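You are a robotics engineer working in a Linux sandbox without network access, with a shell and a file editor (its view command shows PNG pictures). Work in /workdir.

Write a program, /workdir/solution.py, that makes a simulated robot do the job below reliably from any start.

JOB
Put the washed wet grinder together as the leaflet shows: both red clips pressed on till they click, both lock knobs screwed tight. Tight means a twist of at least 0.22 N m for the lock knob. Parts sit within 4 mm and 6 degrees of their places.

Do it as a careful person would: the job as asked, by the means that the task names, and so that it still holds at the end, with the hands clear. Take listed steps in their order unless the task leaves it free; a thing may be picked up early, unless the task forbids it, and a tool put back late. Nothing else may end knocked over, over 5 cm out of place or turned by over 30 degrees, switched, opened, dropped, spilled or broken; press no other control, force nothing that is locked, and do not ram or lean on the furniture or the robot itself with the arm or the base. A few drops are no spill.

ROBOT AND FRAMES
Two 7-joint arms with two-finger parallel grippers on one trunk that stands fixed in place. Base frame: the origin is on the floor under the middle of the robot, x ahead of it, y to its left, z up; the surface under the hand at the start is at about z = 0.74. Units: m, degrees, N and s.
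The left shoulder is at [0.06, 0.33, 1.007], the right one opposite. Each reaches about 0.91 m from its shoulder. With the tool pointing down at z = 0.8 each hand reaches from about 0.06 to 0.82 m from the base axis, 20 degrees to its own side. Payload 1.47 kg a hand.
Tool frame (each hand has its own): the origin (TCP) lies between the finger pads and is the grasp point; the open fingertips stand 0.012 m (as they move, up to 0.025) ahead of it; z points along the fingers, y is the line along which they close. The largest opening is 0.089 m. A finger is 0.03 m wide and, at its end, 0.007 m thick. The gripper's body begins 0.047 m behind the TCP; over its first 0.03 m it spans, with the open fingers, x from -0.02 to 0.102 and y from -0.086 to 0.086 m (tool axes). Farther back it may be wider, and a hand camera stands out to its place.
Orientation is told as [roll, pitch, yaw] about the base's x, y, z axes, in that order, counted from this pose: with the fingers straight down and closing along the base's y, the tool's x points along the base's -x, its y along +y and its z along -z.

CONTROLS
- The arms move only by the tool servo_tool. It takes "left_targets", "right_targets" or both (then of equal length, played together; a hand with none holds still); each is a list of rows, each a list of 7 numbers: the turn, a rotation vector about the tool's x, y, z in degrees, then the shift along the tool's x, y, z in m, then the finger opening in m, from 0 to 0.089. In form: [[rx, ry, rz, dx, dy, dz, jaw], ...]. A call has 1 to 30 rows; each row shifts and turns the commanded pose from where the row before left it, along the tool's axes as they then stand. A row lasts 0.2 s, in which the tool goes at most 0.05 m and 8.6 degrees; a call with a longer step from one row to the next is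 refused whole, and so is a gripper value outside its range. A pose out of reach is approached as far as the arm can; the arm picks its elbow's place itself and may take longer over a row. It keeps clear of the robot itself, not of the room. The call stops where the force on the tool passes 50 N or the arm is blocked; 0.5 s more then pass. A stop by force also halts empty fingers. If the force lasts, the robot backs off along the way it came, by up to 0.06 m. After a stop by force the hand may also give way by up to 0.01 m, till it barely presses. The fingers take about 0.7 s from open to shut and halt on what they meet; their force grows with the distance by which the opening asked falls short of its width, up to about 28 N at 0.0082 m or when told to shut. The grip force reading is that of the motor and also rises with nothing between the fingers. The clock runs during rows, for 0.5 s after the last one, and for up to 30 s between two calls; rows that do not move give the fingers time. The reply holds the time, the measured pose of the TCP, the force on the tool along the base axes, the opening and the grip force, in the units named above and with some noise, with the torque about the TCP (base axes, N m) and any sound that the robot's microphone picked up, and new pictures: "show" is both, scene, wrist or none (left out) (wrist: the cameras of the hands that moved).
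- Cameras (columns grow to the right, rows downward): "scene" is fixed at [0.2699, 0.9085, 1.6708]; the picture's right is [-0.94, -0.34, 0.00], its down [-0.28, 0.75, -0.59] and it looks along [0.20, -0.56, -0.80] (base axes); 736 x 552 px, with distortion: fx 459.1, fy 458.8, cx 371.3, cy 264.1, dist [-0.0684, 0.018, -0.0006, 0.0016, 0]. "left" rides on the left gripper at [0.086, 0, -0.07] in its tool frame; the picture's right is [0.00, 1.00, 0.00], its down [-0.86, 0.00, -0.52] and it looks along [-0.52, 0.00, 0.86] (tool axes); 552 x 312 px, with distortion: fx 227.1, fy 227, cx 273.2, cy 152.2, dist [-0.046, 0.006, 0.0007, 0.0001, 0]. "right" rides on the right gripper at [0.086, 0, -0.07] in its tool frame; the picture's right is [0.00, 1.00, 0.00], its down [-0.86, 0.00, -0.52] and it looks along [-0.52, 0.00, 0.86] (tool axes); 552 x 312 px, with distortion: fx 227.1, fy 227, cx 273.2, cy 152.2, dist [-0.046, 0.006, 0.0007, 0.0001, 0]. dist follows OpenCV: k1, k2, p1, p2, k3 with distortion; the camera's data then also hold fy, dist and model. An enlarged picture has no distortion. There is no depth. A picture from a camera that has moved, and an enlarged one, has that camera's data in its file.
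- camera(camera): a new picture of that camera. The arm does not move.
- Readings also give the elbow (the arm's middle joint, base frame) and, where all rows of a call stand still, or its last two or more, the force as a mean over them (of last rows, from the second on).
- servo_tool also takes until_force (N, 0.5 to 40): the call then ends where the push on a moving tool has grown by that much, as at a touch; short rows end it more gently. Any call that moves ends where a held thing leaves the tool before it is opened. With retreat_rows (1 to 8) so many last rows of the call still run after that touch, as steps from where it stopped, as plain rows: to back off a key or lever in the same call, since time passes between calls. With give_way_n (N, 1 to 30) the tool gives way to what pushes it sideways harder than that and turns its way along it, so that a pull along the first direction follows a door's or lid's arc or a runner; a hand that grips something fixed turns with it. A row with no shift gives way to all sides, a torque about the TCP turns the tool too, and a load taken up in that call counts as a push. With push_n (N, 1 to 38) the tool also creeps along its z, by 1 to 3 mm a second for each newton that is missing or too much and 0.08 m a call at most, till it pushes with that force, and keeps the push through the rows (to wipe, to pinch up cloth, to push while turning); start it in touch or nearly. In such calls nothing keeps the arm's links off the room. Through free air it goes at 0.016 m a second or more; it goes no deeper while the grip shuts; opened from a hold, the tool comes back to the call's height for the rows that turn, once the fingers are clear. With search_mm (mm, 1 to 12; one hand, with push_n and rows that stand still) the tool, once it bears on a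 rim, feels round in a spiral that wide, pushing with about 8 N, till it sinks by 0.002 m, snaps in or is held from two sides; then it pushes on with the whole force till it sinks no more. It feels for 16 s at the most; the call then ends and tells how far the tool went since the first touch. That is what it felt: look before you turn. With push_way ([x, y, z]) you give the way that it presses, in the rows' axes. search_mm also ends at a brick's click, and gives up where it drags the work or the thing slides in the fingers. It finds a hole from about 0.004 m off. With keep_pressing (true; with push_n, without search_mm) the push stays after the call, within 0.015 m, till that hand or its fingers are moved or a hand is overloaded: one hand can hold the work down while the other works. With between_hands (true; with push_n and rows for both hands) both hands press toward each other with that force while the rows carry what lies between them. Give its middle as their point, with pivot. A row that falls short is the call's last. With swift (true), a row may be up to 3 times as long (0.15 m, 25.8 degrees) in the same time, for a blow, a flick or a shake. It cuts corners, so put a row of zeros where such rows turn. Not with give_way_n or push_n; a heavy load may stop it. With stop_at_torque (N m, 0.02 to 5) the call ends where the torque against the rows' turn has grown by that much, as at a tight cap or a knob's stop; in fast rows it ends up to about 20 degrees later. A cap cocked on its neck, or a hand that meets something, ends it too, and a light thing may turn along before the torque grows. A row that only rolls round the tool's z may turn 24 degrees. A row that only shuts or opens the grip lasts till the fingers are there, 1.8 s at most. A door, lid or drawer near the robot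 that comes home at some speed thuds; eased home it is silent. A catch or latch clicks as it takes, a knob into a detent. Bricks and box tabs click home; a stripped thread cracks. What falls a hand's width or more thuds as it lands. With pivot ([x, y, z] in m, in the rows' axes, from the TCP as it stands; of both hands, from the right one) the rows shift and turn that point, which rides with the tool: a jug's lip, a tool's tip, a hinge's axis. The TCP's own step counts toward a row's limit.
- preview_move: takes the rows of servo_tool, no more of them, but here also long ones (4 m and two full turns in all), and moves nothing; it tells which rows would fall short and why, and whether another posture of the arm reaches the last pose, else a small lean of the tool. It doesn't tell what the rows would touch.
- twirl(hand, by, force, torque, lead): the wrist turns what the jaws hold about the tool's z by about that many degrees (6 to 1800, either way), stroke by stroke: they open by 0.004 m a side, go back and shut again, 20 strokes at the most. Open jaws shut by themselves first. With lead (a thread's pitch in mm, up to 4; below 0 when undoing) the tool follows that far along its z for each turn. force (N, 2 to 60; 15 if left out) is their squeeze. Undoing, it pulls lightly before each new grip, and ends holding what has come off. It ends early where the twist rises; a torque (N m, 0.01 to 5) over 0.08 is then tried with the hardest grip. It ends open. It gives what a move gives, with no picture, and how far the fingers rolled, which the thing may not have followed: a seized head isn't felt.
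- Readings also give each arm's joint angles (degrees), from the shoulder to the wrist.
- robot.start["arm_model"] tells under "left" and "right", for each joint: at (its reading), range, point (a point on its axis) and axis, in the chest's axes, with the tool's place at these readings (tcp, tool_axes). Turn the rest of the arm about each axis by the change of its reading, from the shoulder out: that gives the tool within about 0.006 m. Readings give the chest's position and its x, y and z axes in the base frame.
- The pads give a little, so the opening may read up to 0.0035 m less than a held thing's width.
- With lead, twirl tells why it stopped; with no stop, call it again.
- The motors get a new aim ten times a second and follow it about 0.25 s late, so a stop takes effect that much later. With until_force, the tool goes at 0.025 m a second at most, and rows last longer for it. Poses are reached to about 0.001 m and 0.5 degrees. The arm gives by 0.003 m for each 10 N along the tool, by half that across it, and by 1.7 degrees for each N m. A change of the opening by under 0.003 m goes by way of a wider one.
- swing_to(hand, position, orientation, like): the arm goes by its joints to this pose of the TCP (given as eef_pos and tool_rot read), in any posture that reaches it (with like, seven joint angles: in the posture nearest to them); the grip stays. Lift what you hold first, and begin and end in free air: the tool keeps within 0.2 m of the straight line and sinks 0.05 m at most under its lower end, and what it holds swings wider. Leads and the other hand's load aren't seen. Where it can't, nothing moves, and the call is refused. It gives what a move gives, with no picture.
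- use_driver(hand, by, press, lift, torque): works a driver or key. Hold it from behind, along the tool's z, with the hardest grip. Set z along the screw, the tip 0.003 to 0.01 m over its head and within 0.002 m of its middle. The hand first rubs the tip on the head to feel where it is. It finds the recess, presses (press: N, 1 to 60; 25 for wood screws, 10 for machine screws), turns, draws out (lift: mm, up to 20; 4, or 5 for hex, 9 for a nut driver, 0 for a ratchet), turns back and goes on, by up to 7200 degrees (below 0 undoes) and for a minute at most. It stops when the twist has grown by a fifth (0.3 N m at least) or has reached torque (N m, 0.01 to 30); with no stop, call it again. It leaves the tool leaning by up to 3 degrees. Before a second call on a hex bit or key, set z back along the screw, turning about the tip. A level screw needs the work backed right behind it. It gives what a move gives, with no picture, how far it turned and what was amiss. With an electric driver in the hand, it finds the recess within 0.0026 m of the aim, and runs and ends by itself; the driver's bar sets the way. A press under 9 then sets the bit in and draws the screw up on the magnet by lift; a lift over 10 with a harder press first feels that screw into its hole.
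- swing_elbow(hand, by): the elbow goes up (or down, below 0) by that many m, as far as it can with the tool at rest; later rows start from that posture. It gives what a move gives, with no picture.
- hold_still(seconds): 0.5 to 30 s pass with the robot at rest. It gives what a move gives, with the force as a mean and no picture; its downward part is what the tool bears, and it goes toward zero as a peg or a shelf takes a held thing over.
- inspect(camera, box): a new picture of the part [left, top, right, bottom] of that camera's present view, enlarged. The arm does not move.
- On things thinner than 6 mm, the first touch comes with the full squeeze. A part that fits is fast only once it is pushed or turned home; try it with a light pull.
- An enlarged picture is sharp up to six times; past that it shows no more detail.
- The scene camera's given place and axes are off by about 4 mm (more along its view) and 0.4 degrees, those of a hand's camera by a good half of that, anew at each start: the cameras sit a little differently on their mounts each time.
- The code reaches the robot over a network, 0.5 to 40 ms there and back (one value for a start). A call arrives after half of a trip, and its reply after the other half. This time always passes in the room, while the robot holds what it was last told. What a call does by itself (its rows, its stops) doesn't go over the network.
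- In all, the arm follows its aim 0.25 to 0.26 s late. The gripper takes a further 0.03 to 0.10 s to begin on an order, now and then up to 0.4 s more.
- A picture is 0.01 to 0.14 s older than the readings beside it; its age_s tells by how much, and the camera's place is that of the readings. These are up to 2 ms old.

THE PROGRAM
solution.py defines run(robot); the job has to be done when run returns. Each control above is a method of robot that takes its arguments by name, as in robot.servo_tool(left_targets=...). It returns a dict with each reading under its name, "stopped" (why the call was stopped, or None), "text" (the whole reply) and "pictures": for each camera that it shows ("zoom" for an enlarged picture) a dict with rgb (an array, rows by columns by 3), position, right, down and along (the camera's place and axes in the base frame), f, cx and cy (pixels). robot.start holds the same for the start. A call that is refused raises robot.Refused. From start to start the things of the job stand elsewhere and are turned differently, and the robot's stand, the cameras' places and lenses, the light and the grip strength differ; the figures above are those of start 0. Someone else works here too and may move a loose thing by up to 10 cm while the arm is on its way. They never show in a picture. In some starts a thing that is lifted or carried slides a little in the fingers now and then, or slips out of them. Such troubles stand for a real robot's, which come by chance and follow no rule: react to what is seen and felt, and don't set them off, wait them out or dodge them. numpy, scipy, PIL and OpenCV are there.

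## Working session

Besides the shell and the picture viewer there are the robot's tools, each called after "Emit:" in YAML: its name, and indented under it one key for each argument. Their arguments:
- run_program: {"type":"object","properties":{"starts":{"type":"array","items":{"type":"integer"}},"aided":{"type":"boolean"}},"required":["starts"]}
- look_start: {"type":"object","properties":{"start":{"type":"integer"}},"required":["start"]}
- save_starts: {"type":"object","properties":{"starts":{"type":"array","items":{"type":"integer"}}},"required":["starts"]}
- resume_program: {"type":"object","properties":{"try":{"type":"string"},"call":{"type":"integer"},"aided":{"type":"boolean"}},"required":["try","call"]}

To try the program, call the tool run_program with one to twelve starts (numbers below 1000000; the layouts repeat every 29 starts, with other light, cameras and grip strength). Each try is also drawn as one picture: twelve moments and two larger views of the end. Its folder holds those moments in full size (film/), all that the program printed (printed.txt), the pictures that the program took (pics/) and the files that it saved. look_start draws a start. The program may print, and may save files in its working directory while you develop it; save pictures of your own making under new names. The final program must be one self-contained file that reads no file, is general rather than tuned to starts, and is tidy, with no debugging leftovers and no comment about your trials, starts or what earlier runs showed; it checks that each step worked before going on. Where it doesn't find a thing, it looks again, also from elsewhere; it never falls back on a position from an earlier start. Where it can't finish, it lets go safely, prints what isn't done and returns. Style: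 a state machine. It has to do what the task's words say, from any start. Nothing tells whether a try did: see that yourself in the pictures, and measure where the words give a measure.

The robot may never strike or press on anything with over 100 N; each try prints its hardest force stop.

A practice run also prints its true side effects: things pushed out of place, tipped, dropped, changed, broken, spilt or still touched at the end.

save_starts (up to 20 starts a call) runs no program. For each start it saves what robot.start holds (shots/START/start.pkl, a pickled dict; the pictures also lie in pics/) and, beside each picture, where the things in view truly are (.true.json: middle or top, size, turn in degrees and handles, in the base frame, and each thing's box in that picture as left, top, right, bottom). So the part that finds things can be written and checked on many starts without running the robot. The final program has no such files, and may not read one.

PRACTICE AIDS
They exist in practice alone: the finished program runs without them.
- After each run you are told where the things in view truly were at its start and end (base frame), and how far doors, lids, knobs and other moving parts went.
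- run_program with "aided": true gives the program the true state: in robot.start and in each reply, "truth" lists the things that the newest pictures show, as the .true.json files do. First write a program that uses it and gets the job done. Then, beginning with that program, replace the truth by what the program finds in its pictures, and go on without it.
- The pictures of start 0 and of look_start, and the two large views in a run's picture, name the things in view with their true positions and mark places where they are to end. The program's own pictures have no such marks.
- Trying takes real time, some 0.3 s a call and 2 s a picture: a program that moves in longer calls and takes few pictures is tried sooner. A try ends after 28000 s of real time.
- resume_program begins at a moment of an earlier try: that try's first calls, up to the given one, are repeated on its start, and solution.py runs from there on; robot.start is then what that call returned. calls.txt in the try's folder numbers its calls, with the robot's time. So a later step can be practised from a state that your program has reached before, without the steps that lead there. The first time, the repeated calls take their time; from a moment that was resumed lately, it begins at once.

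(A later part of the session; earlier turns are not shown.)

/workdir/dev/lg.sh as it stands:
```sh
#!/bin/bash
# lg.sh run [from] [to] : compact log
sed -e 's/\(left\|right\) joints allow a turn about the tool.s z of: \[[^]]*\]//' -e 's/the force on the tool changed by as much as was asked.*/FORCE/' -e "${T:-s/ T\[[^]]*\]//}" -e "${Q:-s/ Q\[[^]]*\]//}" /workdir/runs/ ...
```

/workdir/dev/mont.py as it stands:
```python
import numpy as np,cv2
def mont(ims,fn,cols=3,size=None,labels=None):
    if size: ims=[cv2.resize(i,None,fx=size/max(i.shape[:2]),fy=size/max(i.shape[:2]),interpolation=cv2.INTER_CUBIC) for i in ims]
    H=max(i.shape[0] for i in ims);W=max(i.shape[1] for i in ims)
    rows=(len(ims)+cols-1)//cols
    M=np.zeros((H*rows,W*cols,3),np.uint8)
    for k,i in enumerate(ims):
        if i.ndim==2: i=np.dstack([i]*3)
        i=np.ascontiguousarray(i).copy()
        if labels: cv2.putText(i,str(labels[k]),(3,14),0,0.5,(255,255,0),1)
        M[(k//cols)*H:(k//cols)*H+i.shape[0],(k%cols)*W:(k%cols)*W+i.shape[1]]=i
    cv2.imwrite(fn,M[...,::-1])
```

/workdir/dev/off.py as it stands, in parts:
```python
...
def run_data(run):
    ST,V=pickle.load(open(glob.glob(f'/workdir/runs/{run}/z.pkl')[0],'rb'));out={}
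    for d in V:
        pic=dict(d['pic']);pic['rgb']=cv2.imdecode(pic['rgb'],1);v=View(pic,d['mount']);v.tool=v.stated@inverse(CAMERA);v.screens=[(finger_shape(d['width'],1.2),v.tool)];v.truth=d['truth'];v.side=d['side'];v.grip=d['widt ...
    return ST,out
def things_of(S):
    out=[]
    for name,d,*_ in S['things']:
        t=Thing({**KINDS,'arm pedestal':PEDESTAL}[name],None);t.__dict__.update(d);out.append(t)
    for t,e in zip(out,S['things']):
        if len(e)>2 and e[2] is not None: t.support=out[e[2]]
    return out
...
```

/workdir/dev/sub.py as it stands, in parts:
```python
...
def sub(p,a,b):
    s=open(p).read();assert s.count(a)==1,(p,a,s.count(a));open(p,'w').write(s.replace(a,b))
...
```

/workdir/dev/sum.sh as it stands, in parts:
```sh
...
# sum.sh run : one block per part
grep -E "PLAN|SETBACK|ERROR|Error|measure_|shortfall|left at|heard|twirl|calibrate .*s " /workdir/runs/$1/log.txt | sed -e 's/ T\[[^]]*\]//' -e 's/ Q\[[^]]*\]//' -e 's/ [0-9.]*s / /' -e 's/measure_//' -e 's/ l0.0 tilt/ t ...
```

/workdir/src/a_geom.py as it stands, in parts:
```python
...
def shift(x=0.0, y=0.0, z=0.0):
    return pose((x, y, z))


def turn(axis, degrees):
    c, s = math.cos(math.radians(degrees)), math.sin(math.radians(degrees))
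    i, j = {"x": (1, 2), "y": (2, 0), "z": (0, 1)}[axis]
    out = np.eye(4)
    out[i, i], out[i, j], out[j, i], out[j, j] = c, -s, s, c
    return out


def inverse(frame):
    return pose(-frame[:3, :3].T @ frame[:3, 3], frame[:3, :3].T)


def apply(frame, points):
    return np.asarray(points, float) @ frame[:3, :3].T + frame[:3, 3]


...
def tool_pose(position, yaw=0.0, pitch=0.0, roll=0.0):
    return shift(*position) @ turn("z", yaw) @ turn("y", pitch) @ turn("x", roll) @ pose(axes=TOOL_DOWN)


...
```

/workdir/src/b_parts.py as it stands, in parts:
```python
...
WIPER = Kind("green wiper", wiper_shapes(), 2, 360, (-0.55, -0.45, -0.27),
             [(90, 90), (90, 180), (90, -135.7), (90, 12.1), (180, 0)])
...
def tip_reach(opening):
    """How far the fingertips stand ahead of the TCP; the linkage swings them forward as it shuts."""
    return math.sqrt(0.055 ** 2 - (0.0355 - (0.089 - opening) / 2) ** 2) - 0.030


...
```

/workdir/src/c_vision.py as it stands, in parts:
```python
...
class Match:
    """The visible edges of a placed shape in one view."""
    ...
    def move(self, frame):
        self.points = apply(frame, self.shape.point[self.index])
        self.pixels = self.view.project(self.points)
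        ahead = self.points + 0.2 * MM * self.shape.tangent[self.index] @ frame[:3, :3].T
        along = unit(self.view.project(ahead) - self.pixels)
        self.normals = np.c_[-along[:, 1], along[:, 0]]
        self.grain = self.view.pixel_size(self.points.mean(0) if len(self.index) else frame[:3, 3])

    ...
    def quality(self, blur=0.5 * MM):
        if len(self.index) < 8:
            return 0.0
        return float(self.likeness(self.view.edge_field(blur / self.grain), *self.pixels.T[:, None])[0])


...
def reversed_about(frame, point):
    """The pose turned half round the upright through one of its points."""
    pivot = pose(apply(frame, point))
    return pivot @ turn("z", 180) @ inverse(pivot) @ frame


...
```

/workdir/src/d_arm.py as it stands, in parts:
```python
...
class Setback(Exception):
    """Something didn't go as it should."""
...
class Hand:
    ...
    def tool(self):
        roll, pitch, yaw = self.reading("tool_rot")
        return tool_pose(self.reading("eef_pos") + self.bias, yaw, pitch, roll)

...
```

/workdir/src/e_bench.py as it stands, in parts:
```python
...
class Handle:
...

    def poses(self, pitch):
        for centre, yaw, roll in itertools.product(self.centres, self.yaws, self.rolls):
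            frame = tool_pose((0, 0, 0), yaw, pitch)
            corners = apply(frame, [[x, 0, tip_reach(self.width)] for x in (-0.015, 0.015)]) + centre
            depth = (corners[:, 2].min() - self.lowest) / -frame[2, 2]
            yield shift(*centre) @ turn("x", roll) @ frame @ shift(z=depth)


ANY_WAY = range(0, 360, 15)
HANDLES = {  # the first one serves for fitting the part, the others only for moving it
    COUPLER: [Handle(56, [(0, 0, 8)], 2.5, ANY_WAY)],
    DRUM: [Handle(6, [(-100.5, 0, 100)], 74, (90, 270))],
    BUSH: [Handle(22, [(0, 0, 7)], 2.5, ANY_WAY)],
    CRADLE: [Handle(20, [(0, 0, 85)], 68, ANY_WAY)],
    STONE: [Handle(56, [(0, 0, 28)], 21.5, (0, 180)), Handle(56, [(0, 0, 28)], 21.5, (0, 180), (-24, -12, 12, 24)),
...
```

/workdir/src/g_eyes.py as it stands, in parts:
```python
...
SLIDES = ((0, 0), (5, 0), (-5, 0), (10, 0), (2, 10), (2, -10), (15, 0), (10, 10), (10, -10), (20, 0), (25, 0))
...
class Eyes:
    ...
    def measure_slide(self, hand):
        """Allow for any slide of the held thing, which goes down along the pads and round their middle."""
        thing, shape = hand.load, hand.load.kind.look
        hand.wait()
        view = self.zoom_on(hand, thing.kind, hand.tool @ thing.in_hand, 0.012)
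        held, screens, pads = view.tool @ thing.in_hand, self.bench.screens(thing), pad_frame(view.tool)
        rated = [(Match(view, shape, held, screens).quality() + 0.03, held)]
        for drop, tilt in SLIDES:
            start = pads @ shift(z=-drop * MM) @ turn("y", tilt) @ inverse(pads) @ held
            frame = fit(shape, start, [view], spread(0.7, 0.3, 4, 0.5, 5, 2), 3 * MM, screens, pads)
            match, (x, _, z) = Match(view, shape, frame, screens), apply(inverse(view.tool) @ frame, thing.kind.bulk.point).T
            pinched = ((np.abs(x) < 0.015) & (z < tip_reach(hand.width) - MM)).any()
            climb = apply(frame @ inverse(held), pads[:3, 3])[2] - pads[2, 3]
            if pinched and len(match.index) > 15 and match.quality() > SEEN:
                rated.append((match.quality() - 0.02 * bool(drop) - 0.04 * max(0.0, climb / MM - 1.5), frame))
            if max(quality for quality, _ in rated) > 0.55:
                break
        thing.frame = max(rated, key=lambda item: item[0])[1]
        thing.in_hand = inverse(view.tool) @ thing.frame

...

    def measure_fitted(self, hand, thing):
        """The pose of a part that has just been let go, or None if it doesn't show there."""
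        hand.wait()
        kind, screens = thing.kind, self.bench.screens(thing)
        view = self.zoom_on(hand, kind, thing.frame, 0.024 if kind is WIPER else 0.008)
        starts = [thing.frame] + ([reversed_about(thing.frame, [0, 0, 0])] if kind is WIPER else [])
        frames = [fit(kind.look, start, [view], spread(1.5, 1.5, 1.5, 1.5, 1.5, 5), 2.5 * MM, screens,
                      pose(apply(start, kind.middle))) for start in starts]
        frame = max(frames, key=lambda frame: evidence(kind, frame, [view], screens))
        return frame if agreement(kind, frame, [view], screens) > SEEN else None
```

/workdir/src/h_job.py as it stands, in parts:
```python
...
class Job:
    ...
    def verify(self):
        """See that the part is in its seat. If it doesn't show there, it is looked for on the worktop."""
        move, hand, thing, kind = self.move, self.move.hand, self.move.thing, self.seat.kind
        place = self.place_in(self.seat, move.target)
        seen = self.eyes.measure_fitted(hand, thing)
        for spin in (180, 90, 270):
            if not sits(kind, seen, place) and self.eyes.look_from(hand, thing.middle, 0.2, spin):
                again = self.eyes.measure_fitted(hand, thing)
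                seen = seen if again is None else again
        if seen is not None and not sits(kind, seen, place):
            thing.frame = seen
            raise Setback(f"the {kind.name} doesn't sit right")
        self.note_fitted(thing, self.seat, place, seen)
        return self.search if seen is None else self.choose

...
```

```bash
cd /workdir; n=$(grep -n "PLAN.*bush" runs/030_start21/log.txt | head -1 | cut -d: -f1); W=200 dev/lg.sh 030_start21 $n $((n+24)); echo; n=$(grep -n "== retry" runs/030_start21/log.txt | head -1 | cut -d: -f1); W=200 dev/lg.sh 030_start21 $((n-22)) $((n+30)); for s in 15 16 17 19 20 21; do echo == $s; grep -E "twirl|snap" runs/030_start$s/log.txt | sed -e 's/ T\[[^]]*\]//' -e 's/ Q\[[^]]*\]//' | cut -c1-330; done
```

```text
 PLAN 6s white bush right cost 9.4 pitch 34 RELAY from [356.4 202.0 -0.0] h3.5 l0.0 to [373.7 -33.9 0.0] h-15.0 l0.0
== approach #24 n189 real 319 cpu 31
  190 t226 swing l n0 {'by': 0.15} p[567.8 160.4 259.3] F[0.1 -0.9 -0.2] w13.9 g0 left hand out of reach, approached as far as the arm can: row 1
  191 t229 servo l n13  p[328.1 549.1 363.5] F[-0.4 -0.5 -0.7] w13.9 g0 
  192 t230 servo r n1  p[328.7 -380.9 399.0] F[-0.1 0.0 -0.1] w39.9 g0 
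  193 t235 servo r n19  p[339.6 203.3 114.1] F[-1.0 0.8 0.5] w39.9 g0 
  194 t236 swing r n0 {'by': 0.15} p[340.6 202.9 114.9] F[-0.7 -0.2 0.4] w39.9 g0 right hand out of reach, approached as far as the arm can: row 1
  195 t236 servo r n1  p[340.3 202.8 114.5] F[0.2 0.3 0.2] w39.9 g0 
 sight_closely 0.1s white bush 0.93 q0.93 m0.8 s1.00 [357.2 202.2 0.0] h4.1 l0.0 
  197 t239 servo r n13 {'until_force': 7} p[339.8 199.6 52.5] F[-0.5 0.6 -0.3] w39.9 g0 
  198 t240 servo r n1  p[339.7 199.6 52.6] F[0.6 -0.1 -0.2] w39.9 g0 
 sight_closely 0.1s white bush 0.91 q0.91 m0.3 s1.00 [357.1 202.6 0.0] h-0.4 l0.0 
== take #25 n199 real 335 cpu 32
  200 t242 servo r n6 {'until_force': 7} p[339.5 200.2 32.2] F[-0.3 -0.8 -0.9] w39.9 g0 
  201 t243 servo r n1  p[339.2 200.3 32.5] F[0.8 -0.4 1.0] w0.0 g23 
!! SETBACK the fingers missed the white bush
== recover #26 n201 real 338 cpu 32
  202 t244 servo r n3  p[339.3 200.3 32.5] F[-0.2 0.3 1.0] w0.0 g23 
  203 t245 servo r n1  p[339.6 200.1 31.3] F[-1.4 -0.7 -0.9] w29.8 g0 
  204 t247 servo r n4 {'until_force': 10} p[338.4 199.7 49.5] F[0.3 0.2 -0.2] w29.8 g0 
  205 t248 servo r n4  p[339.4 200.3 80.0] F[0.4 -0.5 -0.3] w29.8 g0 
== search #27 n205 real 342 cpu 32
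  206 t253 servo r n20  p[332.4 -381.6 399.0] F[-0.6 0.5 0.7] w29.8 g0 
  207 t254 swing r n0 {'by': 0.15} p[332.7 -381.3 398.9] F[-0.1 -0.2 0.3] w29.8 g0 right hand out of reach, approached as far as the arm can: row 1
  208 t256 servo l n7  p[374.5 348.5 309.5] F[0.5 0.4 -0.1] w13.9 g0 

== carry #93 n435 real 774 cpu 53
  436 t545 servo l n17  p[497.7 305.4 277.8] F[-0.5 1.9 -0.3] w27.0 g29 
  437 t545 servo l n1  p[497.8 305.0 278.3] F[0.5 0.1 0.2] w27.0 g28 
 measure_slide 0.0s [0.86 0.89 0.89] slide [-0.1 0.0 -0.0][0.0 1.5 -0.1] at [497.9 308.8 248.1] h90.2 l1.6 
  439 t546 servo l n1  p[497.9 305.1 278.4] F[-0.2 -0.6 0.7] w27.0 g28 
  442 t549 servo l n10 {'until_force': 7} p[498.2 303.8 235.0] F[0.5 -0.4 -0.1] w27.0 g28 
== align #94 n442 real 798 cpu 54
  443 t550 servo l n1  p[498.3 303.8 235.5] F[-0.6 -0.3 0.5] w27.0 g28 
 measure_slide 0.0s [0.88 0.88 0.88] slide [-0.0 -0.0 0.0][0.0 0.0 -0.0] at [498.3 308.4 204.9] h90.6 l0.4 
  445 t550 servo l n1  p[498.3 303.9 235.2] F[0.7 0.3 0.5] w27.0 g28 
 measure_support 0.3s [0.61 0.74 0.7  0.75] [498.2 230.4 120.3] h90.6 l0.1 
== insert #95 n447 real 804 cpu 54
  448 t552 servo l n2 {'until_force': 7} p[498.8 304.1 227.3] F[0.1 0.1 0.6] w27.0 g28 
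  449 t552 servo l n2 {'until_force': 7} p[498.2 304.3 221.7] F[-0.7 0.5 0.5] w27.0 g27 
  450 t553 servo l n2 {'until_force': 7} p[498.7 304.1 216.8] F[0.2 0.6 -0.4] w27.0 g28 
  451 t556 servo l n14 {'until_force': 6} p[498.2 305.8 205.8] F[0.1 -0.6 2.1] w27.0 g28 stopped in row 10 (left hand): FORCE
  452 t557 servo l n1  p[497.9 305.6 206.0] F[-0.4 0.4 3.0] w27.0 g28 
 shortfall 2.4
== settle #96 n452 real 823 cpu 54
== click #97 n452 real 823 cpu 54
  453 t559 servo l n8 {'until_force': 9} p[499.5 306.2 204.5] F[-0.3 -0.8 4.7] w27.0 g28 stopped in row 8 (left hand): FORCE
 shortfall 0.9
== retry #98 n453 real 829 cpu 54
  454 t561 servo l n5 {'until_force': 15} p[498.1 306.6 221.7] F[-0.4 -0.4 -0.6] w27.0 g28 
== carry #99 n454 real 833 cpu 54
  455 t562 servo l n4  p[497.7 304.2 278.2] F[-0.8 0.6 0.1] w27.0 g28 
  456 t563 servo l n1  p[497.8 304.6 278.4] F[-0.4 0.4 -0.2] w27.0 g28 
 measure_slide 0.0s [0.88 0.89 0.89] slide [-0.0 -0.0 0.0][0.0 0.0 -0.0] at [497.4 309.1 248.2] h90.5 l0.5 
  458 t564 servo l n1  p[497.6 304.4 278.5] F[0.6 0.6 -0.6] w27.0 g28 
  461 t566 servo l n9 {'until_force': 7} p[496.4 305.4 235.4] F[0.1 0.8 0.0] w27.0 g28 
== align #100 n461 real 847 cpu 54
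  462 t567 servo l n1  p[496.5 305.3 235.8] F[-0.8 0.2 -0.4] w27.0 g28 
 measure_slide 0.0s [0.88 0.88 0.88] slide [-0.0 -0.0 0.0][0.0 -0.0 -0.0] at [496.6 309.7 205.4] h90.5 l0.5 
  464 t567 servo l n1  p[496.8 305.2 235.7] F[-0.5 0.4 0.2] w27.0 g28 
 measure_support 0.3s [0.62 0.75 0.7  0.76] [498.0 230.0 120.3] h90.1 l0.1 
== insert #101 n466 real 854 cpu 55
  467 t569 servo l n2 {'until_force': 7} p[497.8 306.1 227.6] F[-0.9 0.6 0.6] w27.0 g28 
  468 t570 servo l n2 {'until_force': 7} p[498.1 304.8 220.4] F[0.2 0.3 -0.4] w27.0 g28 
  469 t570 servo l n1 {'until_force': 7} p[498.2 306.3 216.2] F[-0.5 0.1 -0.3] w27.0 g28 
  470 t573 servo l n13 {'until_force': 6} p[498.0 305.3 201.5] F[-0.8 2.4 1.3] w27.0 g28 heard: snap | stopped in row 11 (left hand): FORCE
  471 t574 servo l n1  p[497.7 304.9 202.0] F[1.0 1.8 2.6] w27.0 g28 
 shortfall -1.5
== settle #102 n471 real 870 cpu 55
== click #103 n471 real 870 cpu 55
 shortfall -1.5
== release #104 n471 real 870 cpu 55
  472 t575 servo l n1  p[497.0 304.1 200.8] F[-0.3 -0.4 0.8] w34.5 g0 
  473 t576 servo l n5 {'until_force': 10} p[497.7 303.6 225.2] F[-0.1 0.6 -0.9] w34.5 g0 
  474 t578 servo l n4  p[497.3 302.9 254.9] F[0.0 0.8 -0.5] w34.5 g0 
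 left at [497.8 309.2 171.6] h90.1 l0.7 off [-0.1 0.1 -1.5][-0.3 0.3 -0.0]
== verify #105 n474 real 876 cpu 55
  475 t578 servo l n1  p[497.3 303.0 254.7] F[0.1 -0.3 -0.6] w34.5 g0 
 measure_fitted 0.1s [0.88] [498.2 309.0 171.8] h89.9 l2.5 
== 15
  433 t525 servo r n13 {'until_force': 6} p[452.5 154.1 202.0] F[0.5 -1.0 2.0] w26.7 g28 heard: snap | stopped in row 10 (right hand): the force on the tool changed by as much as was asked; the commanded pose now lies on the row's line, as far along as the tool got
  492 t601 servo l n13 {'until_force': 6} p[450.4 303.2 203.9] F[-1.4 0.1 1.3] w27.2 g28 heard: snap | stopped in row 11 (left hand): the force on the tool changed by as much as was asked; the commanded pose now lies on the row's line, as far along as the tool got
  1028 t1456 twirl r n0 {'by': 1800, 'force': 15, 'torque': 0.31, 'lead': 1.25} p[417.8 57.6 271.2] F[0.1 -0.2 0.0] w48.1 g0 fingers rolled: 980.0 | strokes: 6
  1029 t1517 twirl r n0 {'by': 1800, 'force': 15, 'torque': 0.31, 'lead': 1.25} p[417.8 57.8 268.2] F[0.9 0.5 0.5] w48.7 g0 fingers rolled: 900.0 | strokes: 6
  1030 t1553 twirl r n0 {'by': 1800, 'force': 15, 'torque': 0.31, 'lead': 1.25} p[417.3 57.8 267.8] F[-0.3 -1.2 -0.1] w47.7 g0 fingers rolled: 325.0 | strokes: 4 | stopped: the twist at the wrist rose to the torque asked for
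  1065 t1648 twirl r n0 {'by': 1800, 'force': 15, 'torque': 0.31, 'lead': 1.25} p[483.4 57.7 270.6] F[0.7 0.7 -0.2] w48.1 g0 fingers rolled: 930.0 | strokes: 6
  1066 t1709 twirl r n0 {'by': 1800, 'force': 15, 'torque': 0.31, 'lead': 1.25} p[483.0 57.8 268.9] F[-0.1 -0.4 -0.5] w49.2 g0 fingers rolled: 910.0 | strokes: 6
  1067 t1746 twirl r n0 {'by': 1800, 'force': 15, 'torque': 0.31, 'lead': 1.25} p[483.0 58.1 268.2] F[0.1 0.5 1.0] w47.6 g0 fingers rolled: 325.0 | strokes: 4 | stopped: the twist at the wrist rose to the torque asked for
== 16
  380 t465 servo l n13 {'until_force': 6} p[450.2 304.9 199.3] F[0.1 -0.1 1.1] w26.7 g23 heard: snap | stopped in row 10 (left hand): the force on the tool changed by as much as was asked; the commanded pose now lies on the row's line, as far along as the tool got
  416 t506 servo r n14 {'until_force': 6} p[447.8 154.7 201.4] F[-0.1 -1.4 1.5] w27.5 g23 heard: snap | stopped in row 12 (right hand): the force on the tool changed by as much as was asked; the commanded pose now lies on the row's line, as far along as the tool got
  966 t1332 twirl r n0 {'by': 1800, 'force': 15, 'torque': 0.31, 'lead': 1.25} p[483.0 57.7 272.1] F[1.5 -0.2 -0.4] w45.6 g0 fingers rolled: 980.0 | strokes: 6
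  967 t1394 twirl r n0 {'by': 1800, 'force': 15, 'torque': 0.31, 'lead': 1.25} p[483.1 57.5 269.2] F[0.4 -1.4 0.3] w46.2 g0 fingers rolled: 900.0 | strokes: 6
  968 t1429 twirl r n0 {'by': 1800, 'force': 15, 'torque': 0.31, 'lead': 1.25} p[482.8 58.0 269.4] F[0.0 -0.9 -0.5] w46.2 g0 fingers rolled: 299.0 | strokes: 4 | stopped: the twist at the wrist rose to the torque asked for
  1003 t1525 twirl r n0 {'by': 1800, 'force': 15, 'torque': 0.31, 'lead': 1.25} p[416.8 57.8 269.4] F[0.2 -0.1 0.3] w48.9 g0 fingers rolled: 930.0 | strokes: 6
  1004 t1586 twirl r n0 {'by': 1800, 'force': 15, 'torque': 0.31, 'lead': 1.25} p[417.7 57.1 266.6] F[-0.7 -0.1 0.0] w47.6 g0 fingers rolled: 900.0 | strokes: 6
  1005 t1629 twirl r n0 {'by': 1800, 'force': 15, 'torque': 0.31, 'lead': 1.25} p[416.8 57.2 265.5] F[0.4 -0.6 -0.1] w45.6 g0 fingers rolled: 364.0 | strokes: 5 | stopped: the twist at the wrist rose to the torque asked for
== 17
  413 t496 servo l n13 {'until_force': 6} p[455.0 50.6 198.7] F[-0.5 0.9 1.8] w26.8 g28 heard: snap | stopped in row 12 (left hand): the force on the tool changed by as much as was asked; the commanded pose now lies on the row's line, as far along as the tool got
  471 t575 servo l n14 {'until_force': 6} p[447.0 204.3 200.6] F[-0.7 2.5 1.7] w26.8 g28 heard: snap | stopped in row 11 (left hand): the force on the tool changed by as much as was asked; the commanded pose now lies on the row's line, as far along as the tool got
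  644 t832 twirl r n0 {'by': 1800, 'force': 15, 'torque': 0.31, 'lead': 1.25} p[417.1 -42.4 268.1] F[-0.5 -0.4 0.2] w45.7 g0 fingers rolled: 940.0 | strokes: 6
  645 t893 twirl r n0 {'by': 1800, 'force': 15, 'torque': 0.31, 'lead': 1.25} p[417.6 -41.7 265.9] F[0.4 0.3 -0.2] w45.1 g0 fingers rolled: 900.0 | strokes: 6
  646 t936 twirl r n0 {'by': 1800, 'force': 15, 'torque': 0.31, 'lead': 1.25} p[416.8 -41.9 265.1] F[0.3 0.8 -0.5] w45.5 g0 fingers rolled: 325.0 | strokes: 5 | stopped: the twist at the wrist rose to the torque asked for
  690 t1045 twirl r n0 {'by': 1800, 'force': 15, 'torque': 0.31, 'lead': 1.25} p[481.9 -42.7 269.4] F[0.1 0.8 -0.5] w45.5 g0 fingers rolled: 1110.0 | strokes: 7
  691 t1107 twirl r n0 {'by': 1800, 'force': 15, 'torque': 0.31, 'lead': 1.25} p[482.6 -42.4 267.2] F[0.0 -0.9 -0.7] w45.5 g0 fingers rolled: 900.0 | strokes: 6
  692 t1132 twirl r n0 {'by': 1800, 'force': 15, 'torque': 0.31, 'lead': 1.25} p[482.4 -42.2 265.4] F[0.4 -0.1 0.2] w46.5 g0 fingers rolled: 148.0 | strokes: 3 | stopped: the twist at the wrist rose to the torque asked for
== 19
  395 t487 servo l n13 {'until_force': 6} p[452.2 295.9 204.3] F[-0.6 1.7 1.8] w27.0 g21 heard: snap | stopped in row 12 (left hand): the force on the tool changed by as much as was asked; the commanded pose now lies on the row's line, as far along as the tool got
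  456 t568 servo l n13 {'until_force': 6} p[452.3 155.9 203.7] F[-1.2 -0.4 3.0] w27.0 g21 heard: snap | stopped in row 11 (left hand): the force on the tool changed by as much as was asked; the commanded pose now lies on the row's line, as far along as the tool got
  636 t828 twirl r n0 {'by': 1800, 'force': 15, 'torque': 0.31, 'lead': 1.25} p[483.4 57.7 270.2] F[0.6 -0.2 -0.3] w49.1 g0 fingers rolled: 930.0 | strokes: 6
  637 t889 twirl r n0 {'by': 1800, 'force': 15, 'torque': 0.31, 'lead': 1.25} p[483.8 58.2 267.0] F[-0.2 -0.6 0.3] w48.5 g0 fingers rolled: 910.0 | strokes: 6
  638 t934 twirl r n0 {'by': 1800, 'force': 15, 'torque': 0.31, 'lead': 1.25} p[484.6 57.2 265.4] F[0.3 0.0 -0.6] w46.7 g0 fingers rolled: 325.0 | strokes: 5 | stopped: the twist at the wrist rose to the torque asked for
  700 t1074 twirl r n0 {'by': 1800, 'force': 15, 'torque': 0.31, 'lead': 1.25} p[417.1 57.6 269.4] F[-0.1 0.3 0.2] w49.3 g0 fingers rolled: 940.0 | strokes: 6
  701 t1136 twirl r n0 {'by': 1800, 'force': 15, 'torque': 0.31, 'lead': 1.25} p[417.5 57.1 267.4] F[-0.3 0.5 -1.3] w46.7 g0 fingers rolled: 900.0 | strokes: 6
  702 t1172 twirl r n0 {'by': 1800, 'force': 15, 'torque': 0.31, 'lead': 1.25} p[417.6 57.5 265.6] F[0.2 -0.3 -0.1] w45.5 g0 fingers rolled: 325.0 | strokes: 4 | stopped: the twist at the wrist rose to the torque asked for
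== 20
  413 t508 servo l n13 {'until_force': 6} p[500.7 51.1 199.1] F[0.4 -0.1 1.1] w27.2 g28 heard: snap | stopped in row 12 (left hand): the force on the tool changed by as much as was asked; the commanded pose now lies on the row's line, as far along as the tool got
  466 t562 servo l n14 {'until_force': 6} p[500.0 200.6 203.8] F[0.1 0.7 2.2] w26.9 g28 heard: snap | stopped in row 12 (left hand): the force on the tool changed by as much as was asked; the commanded pose now lies on the row's line, as far along as the tool got
  639 t811 twirl r n0 {'by': 1800, 'force': 15, 'torque': 0.31, 'lead': 1.25} p[467.1 -42.2 269.3] F[-0.1 0.7 -0.7] w48.1 g0 fingers rolled: 940.0 | strokes: 6
  640 t873 twirl r n0 {'by': 1800, 'force': 15, 'torque': 0.31, 'lead': 1.25} p[467.0 -42.2 265.9] F[-1.5 0.0 -0.1] w48.1 g0 fingers rolled: 900.0 | strokes: 6
  641 t910 twirl r n0 {'by': 1800, 'force': 15, 'torque': 0.31, 'lead': 1.25} p[466.2 -41.5 264.7] F[-0.4 0.2 -0.7] w46.0 g0 fingers rolled: 325.0 | strokes: 4 | stopped: the twist at the wrist rose to the torque asked for
  684 t1012 twirl r n0 {'by': 1800, 'force': 15, 'torque': 0.31, 'lead': 1.25} p[532.4 -42.7 270.0] F[0.3 0.6 0.3] w45.6 g0 fingers rolled: 930.0 | strokes: 6
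  685 t1074 twirl r n0 {'by': 1800, 'force': 15, 'torque': 0.31, 'lead': 1.25} p[532.7 -42.0 267.1] F[0.2 0.3 0.1] w45.6 g0 fingers rolled: 900.0 | strokes: 6
  686 t1110 twirl r n0 {'by': 1800, 'force': 15, 'torque': 0.31, 'lead': 1.25} p[532.2 -42.3 265.0] F[-0.4 0.5 -1.0] w45.6 g0 fingers rolled: 323.0 | strokes: 4 | stopped: the twist at the wrist rose to the torque asked for
== 21
  417 t521 servo l n14 {'until_force': 6} p[499.2 151.8 199.8] F[0.0 0.1 1.5] w27.0 g28 heard: snap | stopped in row 12 (left hand): the force on the tool changed by as much as was asked; the commanded pose now lies on the row's line, as far along as the tool got
  470 t573 servo l n13 {'until_force': 6} p[498.0 305.3 201.5] F[-0.8 2.4 1.3] w27.0 g28 heard: snap | stopped in row 11 (left hand): the force on the tool changed by as much as was asked; the commanded pose now lies on the row's line, as far along as the tool got
  749 t1002 twirl r n0 {'by': 1800, 'force': 15, 'torque': 0.31, 'lead': 1.25} p[467.0 57.9 269.7] F[0.6 0.5 -0.7] w45.7 g0 fingers rolled: 940.0 | strokes: 6
  750 t1063 twirl r n0 {'by': 1800, 'force': 15, 'torque': 0.31, 'lead': 1.25} p[466.7 57.1 267.5] F[-0.1 -0.1 -0.3] w45.7 g0 fingers rolled: 900.0 | strokes: 6
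  751 t1099 twirl r n0 {'by': 1800, 'force': 15, 'torque': 0.31, 'lead': 1.25} p[466.3 58.5 266.6] F[-1.2 -0.1 0.0] w45.7 g0 fingers rolled: 322.0 | strokes: 4 | stopped: the twist at the wrist rose to the torque asked for
  786 t1192 twirl r n0 {'by': 1800, 'force': 15, 'torque': 0.31, 'lead': 1.25} p[532.4 58.0 269.4] F[0.0 -1.1 0.0] w48.6 g0 fingers rolled: 940.0 | strokes: 6
  787 t1253 twirl r n0 {'by': 1800, 'force': 15, 'torque': 0.31, 'lead': 1.25} p[532.6 58.6 266.7] F[-0.3 -0.1 -0.3] w48.6 g0 fingers rolled: 910.0 | strokes: 6
  788 t1289 twirl r n0 {'by': 1800, 'force': 15, 'torque': 0.31, 'lead': 1.25} p[532.6 57.4 264.9] F[0.0 -0.4 0.8] w47.5 g0 fingers rolled: 325.0 | strokes: 4 | stopped: the twist at the wrist rose to the torque asked for
```

```bash
cd /workdir; cat dev/slips.py; python dev/slips.py | cut -c1-200 | tail -60; cat dev/sub.py; cat dev/plan_test.py
```

```text
import glob,re,sys
for f in sorted(glob.glob('/workdir/runs/%s/log.txt'%(sys.argv[1] if len(sys.argv)>1 else '02[1-9]*'))):
    L=open(f).read().split('\n');plan='';lift=None
    for i,l in enumerate(L):
        if ' PLAN' in l: plan=l
        if l.startswith('== lift'): lift=i
        if 'SETBACK' in l and ('left the tool' in l or 'no longer' in l):
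            mv=[x for x in L[lift:i] if re.match(r'  \d+ t',x)]
            rest=next((x for x in L[i:] if 'tell_rest' in x or ' PLAN' in x),'')
            g=lambda x:re.search(r'p(\[.*?\])',x).group(1)
            print(f.split('/')[3],' '.join(plan.split()[2:5]),'RELAY' if 'RELAY' in plan else '',g(mv[0]),'->',g(mv[-1]),'target',re.search(r'to (\[.*?\])',plan).group(1),'| found',(re.search(r'(\[.*?\] h\S+ l\S+)',rest) or [0,''])[1])
022_start14 roller stone right RELAY [575.3 -184.9 67.3] -> [458.5 -138.5 120.5] target [404.3 -132.0 0.0] | found [542.2 -189.2 -0.0] h101.1 l0.0
023_start10 roller stone right RELAY [437.4 -384.2 68.0] -> [436.8 -259.4 144.4] target [355.5 -83.8 0.0] | found [398.0 -398.0 0.0] h93.7 l0.0
023_start12 roller stone right RELAY [676.5 -22.5 72.3] -> [649.0 -37.5 262.4] target [393.2 -152.4 0.0] | found [695.9 -160.6 -0.0] h73.9 l0.0
023_start12 red clip right  [282.7 261.6 57.7] -> [282.6 261.4 60.0] target [499.4 259.1 172.6] | found [256.6 259.6 -0.0] h-175.4 l0.0
023_start12 red clip left  [291.6 0.1 53.8] -> [338.8 28.7 213.3] target [499.1 259.9 172.9] | found [278.2 -17.0 -0.0] h27.3 l0.0
023_start5 roller stone right  [457.2 -118.7 67.8] -> [464.6 -105.1 248.1] target [500.7 130.9 113.5] | found [461.5 -123.9 -0.0] h90.3 l0.0
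024_start10 lock arm right  [571.3 -242.2 51.7] -> [571.3 -242.2 51.7] target [449.4 229.3 222.3] | found [678.5 -231.9 0.0] h-174.0 l0.0
024_start7 roller stone right RELAY [393.4 -226.1 77.2] -> [394.4 -222.2 185.4] target [398.0 -192.0 20.7] | found [366.7 -176.6 0.0] h-57.8 l0.0
024_start9 roller stone right  [360.5 -299.1 68.6] -> [435.2 -202.4 203.7] target [451.1 179.7 114.0] | found [350.6 -192.9 20.7] h-60.5 l68.1
025_start40 roller stone left RELAY [533.7 -40.1 71.8] -> [490.9 -99.2 192.4] target [460.7 -130.9 0.0] | found [530.7 -37.5 -0.0] h89.6 l0.0
027_start43 roller stone right RELAY [563.4 -92.0 68.3] -> [400.0 -124.1 111.1] target [404.2 -130.8 0.0] | found [271.3 -144.1 0.0] h-96.9 l0.0
027_start60 black coupler left  [310.3 290.7 49.6] -> [500.8 180.0 189.3] target [500.6 181.1 84.9] | found [309.8 904.4 28.0] h-34.3 l90.0
027_start61 black coupler left  [357.5 230.9 48.9] -> [548.5 228.7 191.2] target [549.2 230.7 84.6] | found [215.4 -134.2 28.0] h132.5 l90.0
027_start63 green wiper left  [463.8 761.3 69.9] -> [542.4 563.2 167.8] target [442.1 180.7 127.2] | found [508.7 712.7 11.8] h49.4 l90.0
027_start65 white bush left  [499.1 442.1 45.7] -> [499.1 442.1 45.7] target [451.3 280.3 114.1] | found [496.5 422.1 -0.0] h-0.7 l0.0
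027_start66 green wiper left  [623.8 767.4 72.3] -> [640.6 354.5 294.0] target [661.2 276.7 127.7] | found [503.5 587.4 11.8] h54.1 l90.0
029_start4 black coupler left  [317.8 295.0 49.4] -> [317.8 295.0 49.4] target [500.9 180.2 84.9] | found [317.8 292.7 -0.0] h6.8 l0.0
A,B,C,D,E,F,G,H=[__import__('glob').glob(f'/workdir/src/{k}_*.py')[0] for k in 'abcdefgh']
def sub(p,a,b):
    s=open(p).read();assert s.count(a)==1,(p,a,s.count(a));open(p,'w').write(s.replace(a,b))
def cut(p,a,b,new):
    s=open(p).read();i=s.index(a);k=s.index(b,i) if b else len(s);open(p,'w').write(s[:i]+new+s[k:])
exec(open('/workdir/dev/off.py').read())
for n in map(int,sys.argv[1].split(',')):
    V,things,log=load(n);job=Job(Fake(n));bench=job.bench;bench.things+=things;bench.note_places()
    for h in job.rig.hands: h.calibrated=True
    out=[];T0=time.time()
    while job.open_seats:
        seat=job.open_seats[0]
        try: job.effort=0;job.choose()
        except Setback as e: out.append(f'{seat.kind.name} FAIL');break
        mv=job.move;th=mv.thing;th.frame=mv.target
        out.append(f"{seat.kind.name.split()[1]} {'' if job.seat else 'RELAY '}{mv.hand.side[0]} {mv.cost:.1f}"+(f' p{180-lean(mv.grip.frame):.0f}' if lean(mv.grip.frame)<179 else ''))
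        if job.seat:
            th.seat=job.seat;th.support=bench.one(seat.support)
            if not th.kind.period: th.frame=th.support.frame@job.seat.frame
    print(n,round(time.time()-T0),'s:',' | '.join(out),flush=True)
```

```bash
cd /workdir; export OMP_NUM_THREADS=1 OPENBLAS_NUM_THREADS=1; cat > /tmp/share.py <<'E'
exec(open('/workdir/dev/off.py').read())
import collections
out=collections.defaultdict(list)
for run in sorted(glob.glob('/workdir/runs/030_*')):
    run=run.split('/')[-1];ST,V=run_data(run);L=ST['list']
    for S,N in zip(L,L[1:]):
        if S['state'] not in('align','ease'): continue
        things=things_of(S);th=things[S['move']['thing']]
        ns=[n for n in sorted(V) if S['n']<n<=N['n']]
        for n in ns[:1 if S['state']=='align' else 9]:
            v=V[n];held=v.tool@th.in_hand;scr=[(t.kind.bulk,t.frame) for t in things if t is not th]
            a=Match(v,th.kind.look,held,scr);b=Match(v,th.kind.look,held)
            out[th.kind.name,S['state']].append(f'{a.share/max(b.share,1e-3):.2f}/{a.quality():.2f}')
for k in out: print(k,' '.join(out[k]))
E
python /tmp/share.py
```

```text
('black coupler', 'align') 1.00/0.71 1.00/0.82 1.00/0.77 1.00/0.71 1.00/0.86 1.00/0.78 1.00/0.85
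('grinder drum', 'align') 1.00/0.53 1.00/0.61 1.00/0.59 1.00/0.62 1.00/0.63 1.00/0.56 1.00/0.62
('white bush', 'align') 1.00/0.67 1.00/0.73 1.00/0.75 1.00/0.67 1.00/0.86 1.00/0.74 1.00/0.69
('roller cradle', 'align') 1.00/0.66 1.00/0.72 1.00/0.68 1.00/0.66 1.00/0.73 1.00/0.70 1.00/0.68
('roller stone', 'align') 0.82/0.62 0.82/0.51 0.82/0.55 0.83/0.61 0.83/0.51 0.83/0.52 0.82/0.45 0.83/0.60 0.83/0.57 0.82/0.53 0.82/0.53 0.82/0.56 0.82/0.53 0.84/0.55
('red clip', 'align') 1.00/0.88 1.00/0.87 1.00/0.90 1.00/0.84 1.00/0.92 1.00/0.93 1.00/0.89 1.00/0.88 1.00/0.82 1.00/0.82 1.00/0.91 1.00/0.92 1.00/0.92 1.00/0.91 1.00/0.88 1.00/0.88
('green wiper', 'align') 0.88/0.75 0.94/0.56 0.56/0.83 0.96/0.53 0.91/0.51 0.57/0.79 1.00/0.62 0.54/0.50 0.76/0.78 0.97/0.53 0.96/0.52 0.72/0.61 0.99/0.53 0.64/0.81
('drum lid', 'align') 1.00/0.73 1.00/0.75 1.00/0.70 1.00/0.71 1.00/0.66 1.00/0.77
('lock arm', 'align') 1.00/0.87 1.00/0.85 1.00/0.75 1.00/0.85 1.00/0.80 1.00/0.76
('lock knob', 'align') 1.00/0.57 1.00/0.71 1.00/0.65 1.00/0.62 1.00/0.70 1.00/0.54 1.00/0.69 1.00/0.59 1.00/0.63 1.00/0.54 1.00/0.70 1.00/0.71
('lock arm', 'ease') 1.00/0.20 1.00/0.20 0.80/0.34
('black coupler', 'ease') 1.00/0.71 1.00/0.73 1.00/0.63 1.00/0.66
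('roller stone', 'ease') 0.67/0.51 0.66/0.50 0.42/0.51
('lock knob', 'ease') 1.00/0.53 1.00/0.53 1.00/0.51 1.00/0.50 1.00/0.49 1.00/0.43
('green wiper', 'ease') 0.34/0.24 0.32/0.19 0.00/0.00 0.00/0.00 0.00/0.00
```

```bash
cd /workdir; export OMP_NUM_THREADS=1 OPENBLAS_NUM_THREADS=1; cat > /tmp/e.py <<'E'
exec(open('/workdir/dev/sub.py').read())
sub(G,'''        rated = [(Match(view, shape, held, screens).quality() + 0.03, held)]
        for drop, tilt in SLIDES:
''','''        match = Match(view, shape, held, screens)
        rated, hidden = [(match.quality() + 0.03, held)], match.share < 0.45 * Match(view, shape, held).share
        for drop, tilt in () if hidden else SLIDES:
''')
sub(G,'''    def measure_fitted(self, hand, thing):
        """The pose of a part that has just been let go, or None if it doesn't show there."""
''','''    def measure_fitted(self, hand, thing, *guesses):
        """The pose of a part on the machine, or None if it shows neither where it was left nor at any of the guesses."""
''')
sub(G,'''        starts = [thing.frame] + ([reversed_about(thing.frame, [0, 0, 0])] if kind is WIPER else [])
''','''        starts = [thing.frame, *guesses] + ([reversed_about(thing.frame, [0, 0, 0])] if kind is WIPER else [])
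''')
sub(H,'''        seen = self.eyes.measure_fitted(hand, thing)
        for spin''','''        seen = self.eyes.measure_fitted(hand, thing, place)
        for spin''')
sub(H,'''                again = self.eyes.measure_fitted(hand, thing)
''','''                again = self.eyes.measure_fitted(hand, thing, place)
''')
sub(H,'''            thing.frame = seen
            raise Setback(f"the {kind.name} doesn't sit right")
''','''            thing.frame, thing.upset = seen, True
            self.planner.failed.append((hand, move.origin @ move.grip.frame))
            return self.choose
''')
sub(H,'''        """See that the part is in its seat. If it doesn't show there, it is looked for on the worktop."""''',
'''        """See that the part is in its seat. If it sits askew it is examined; if it doesn't show, it is looked for."""''')
sub(E,'''    def poses(self, pitch):
        for centre, yaw, roll in itertools.product(self.centres, self.yaws, self.rolls):
            frame = tool_pose((0, 0, 0), yaw, pitch)
            corners = apply(frame, [[x, 0, tip_reach(self.width)] for x in (-0.015, 0.015)]) + centre
            depth = (corners[:, 2].min() - self.lowest) / -frame[2, 2]
            yield shift(*centre) @ turn("x", roll) @ frame @ shift(z=depth)
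''','''    def poses(self, pitch):
        """The tool aims at each centre; where the slanting pads would end short of it, they are moved on to cover it."""
        reach, slope = tip_reach(self.width), math.sin(math.radians(abs(pitch)))
        for centre, yaw, roll in itertools.product(self.centres, self.yaws, self.rolls):
            frame = tool_pose((0, 0, 0), yaw, pitch)
            corners = apply(frame, [[x, 0, reach] for x in (-0.015, 0.015)]) + centre
            depth = (corners[:, 2].min() - self.lowest) / -frame[2, 2]
            onward = frame[:3, 2] * [1, 1, 0] * -(depth + reach) / slope ** 2 if depth + reach < 0 else 0.0
            yield shift(*(centre + onward)) @ turn("x", roll) @ frame @ shift(z=depth)
''')
E
python /tmp/e.py; cat > /tmp/t.py <<'E'
exec(open('/workdir/dev/off.py').read())
for kind in HANDLES:
    h=HANDLES[kind][0];o=[]
    for p in (0,12,24,34,44,-24,-44):
        f=next(h.poses(p));c=apply(f,[[x,0,tip_reach(h.width)] for x in(-.015,.015)]);lo=c[c[:,2].argmin()]
        o.append(f'{p}: c{np.round(apply(inverse(f),h.centres[0])[::2]*1000-[0,tip_reach(h.width)*1000],1)} d{np.linalg.norm((lo-h.centres[0])[:2])*1000:.1f}')
    print(kind.name,' | '.join(o))
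E
python /tmp/t.py; grep -h PLAN runs/0[23]*/log.txt | awk '{print $3,$4,$9}' | sort | uniq -c | awk '$4>12'
```

```text
black coupler 0: c[ 0.  -5.5] d15.0 | 12: c[ 0.  -2.4] d14.2 | 24: c[-1.5  0. ] d12.4 | 34: c[-5.2  0. ] d8.2 | 44: c[-7.1  0. ] d5.7 | -24: c[1.5 0. ] d12.4 | -44: c[7.1 0. ] d5.7
grinder drum 0: c[  0. -26.] d15.0 | 12: c[  0.  -23.4] d9.8 | 24: c[  0.  -21.8] d4.8 | 34: c[  0.  -21.2] d0.6 | 44: c[  0.  -21.7] d4.3 | -24: c[  0.  -21.8] d4.8 | -44: c[  0.  -21.7] d4.3
white bush 0: c[ 0.  -4.5] d15.0 | 12: c[-0.  -1.4] d14.4 | 24: c[-3.9  0. ] d10.1 | 34: c[-7.  0.] d6.7 | 44: c[-8.5  0. ] d4.7 | -24: c[3.9 0. ] d10.1 | -44: c[8.5 0. ] d4.7
roller cradle 0: c[  0. -17.] d15.0 | 12: c[  0.  -14.2] d11.7 | 24: c[  0.  -11.9] d8.9 | 34: c[  0.  -10.4] d6.6 | 44: c[ 0.  -9.1] d4.4 | -24: c[  0.  -11.9] d8.9 | -44: c[-0.  -9.1] d4.4
roller stone 0: c[ 0.  -6.5] d15.0 | 12: c[ 0.  -3.5] d14.0 | 24: c[ 0.  -0.4] d13.5 | 34: c[-3.4 -0. ] d9.6 | 44: c[-5.6  0. ] d6.7 | -24: c[ 0.  -0.4] d13.5 | -44: c[5.6 0. ] d6.7
red clip 0: c[ 0.  -5.5] d15.0 | 12: c[ 0.  -2.4] d14.2 | 24: c[-1.5  0. ] d12.4 | 34: c[-5.2 -0. ] d8.2 | 44: c[-7.1  0. ] d5.7 | -24: c[1.5 0. ] d12.4 | -44: c[7.1 0. ] d5.7
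green wiper 0: c[  0. -13.] d15.0 | 12: c[  0.  -10.1] d12.6 | 24: c[ 0.  -7.6] d10.6 | 34: c[ 0.  -5.6] d9.3 | 44: c[-0.  -3.6] d8.3 | -24: c[-0.  -7.6] d10.6 | -44: c[ 0.  -3.6] d8.3
drum lid 0: c[ 0. -6.] d15.0 | 12: c[-0.  -2.9] d14.1 | 24: c[-0.2  0. ] d13.5 | 34: c[-4.3  0. ] d8.9 | 44: c[-6.4  0. ] d6.2 | -24: c[0.2 0. ] d13.5 | -44: c[6.4 0. ] d6.2
lock arm 0: c[ 0.  -4.5] d15.0 | 12: c[ 0.  -1.4] d14.4 | 24: c[-3.9 -0. ] d10.1 | 34: c[-7. -0.] d6.7 | 44: c[-8.5  0. ] d4.7 | -24: c[ 3.9 -0. ] d10.1 | -44: c[8.5 0. ] d4.7
lock knob 0: c[ 0. -8.] d15.0 | 12: c[ 0. -5.] d13.6 | 24: c[ 0.  -2.1] d12.9 | 34: c[-0.7  0. ] d11.9 | 44: c[-3.5  0. ] d8.3 | -24: c[-0.  -2.1] d12.9 | -44: c[3.5 0. ] d8.3
      1 black coupler 18
      3 black coupler 24
      1 black coupler 38
      1 black coupler 44
      2 black coupler 52
      1 green wiper 24
      4 green wiper 38
      5 green wiper 52
      1 lock arm 24
      3 lock arm 34
      4 lock knob 24
      1 lock knob 26
      1 lock knob 29
      1 lock knob 38
      5 lock knob 52
      1 red clip 22
     20 red clip 24
      3 red clip 34
      1 red clip 38
      2 red clip 52
      4 roller cradle 24
      3 roller stone 24
      3 roller stone 27
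      1 roller stone 39
      3 roller stone 49
     10 white bush 24
      1 white bush 34
      1 white bush 52
```

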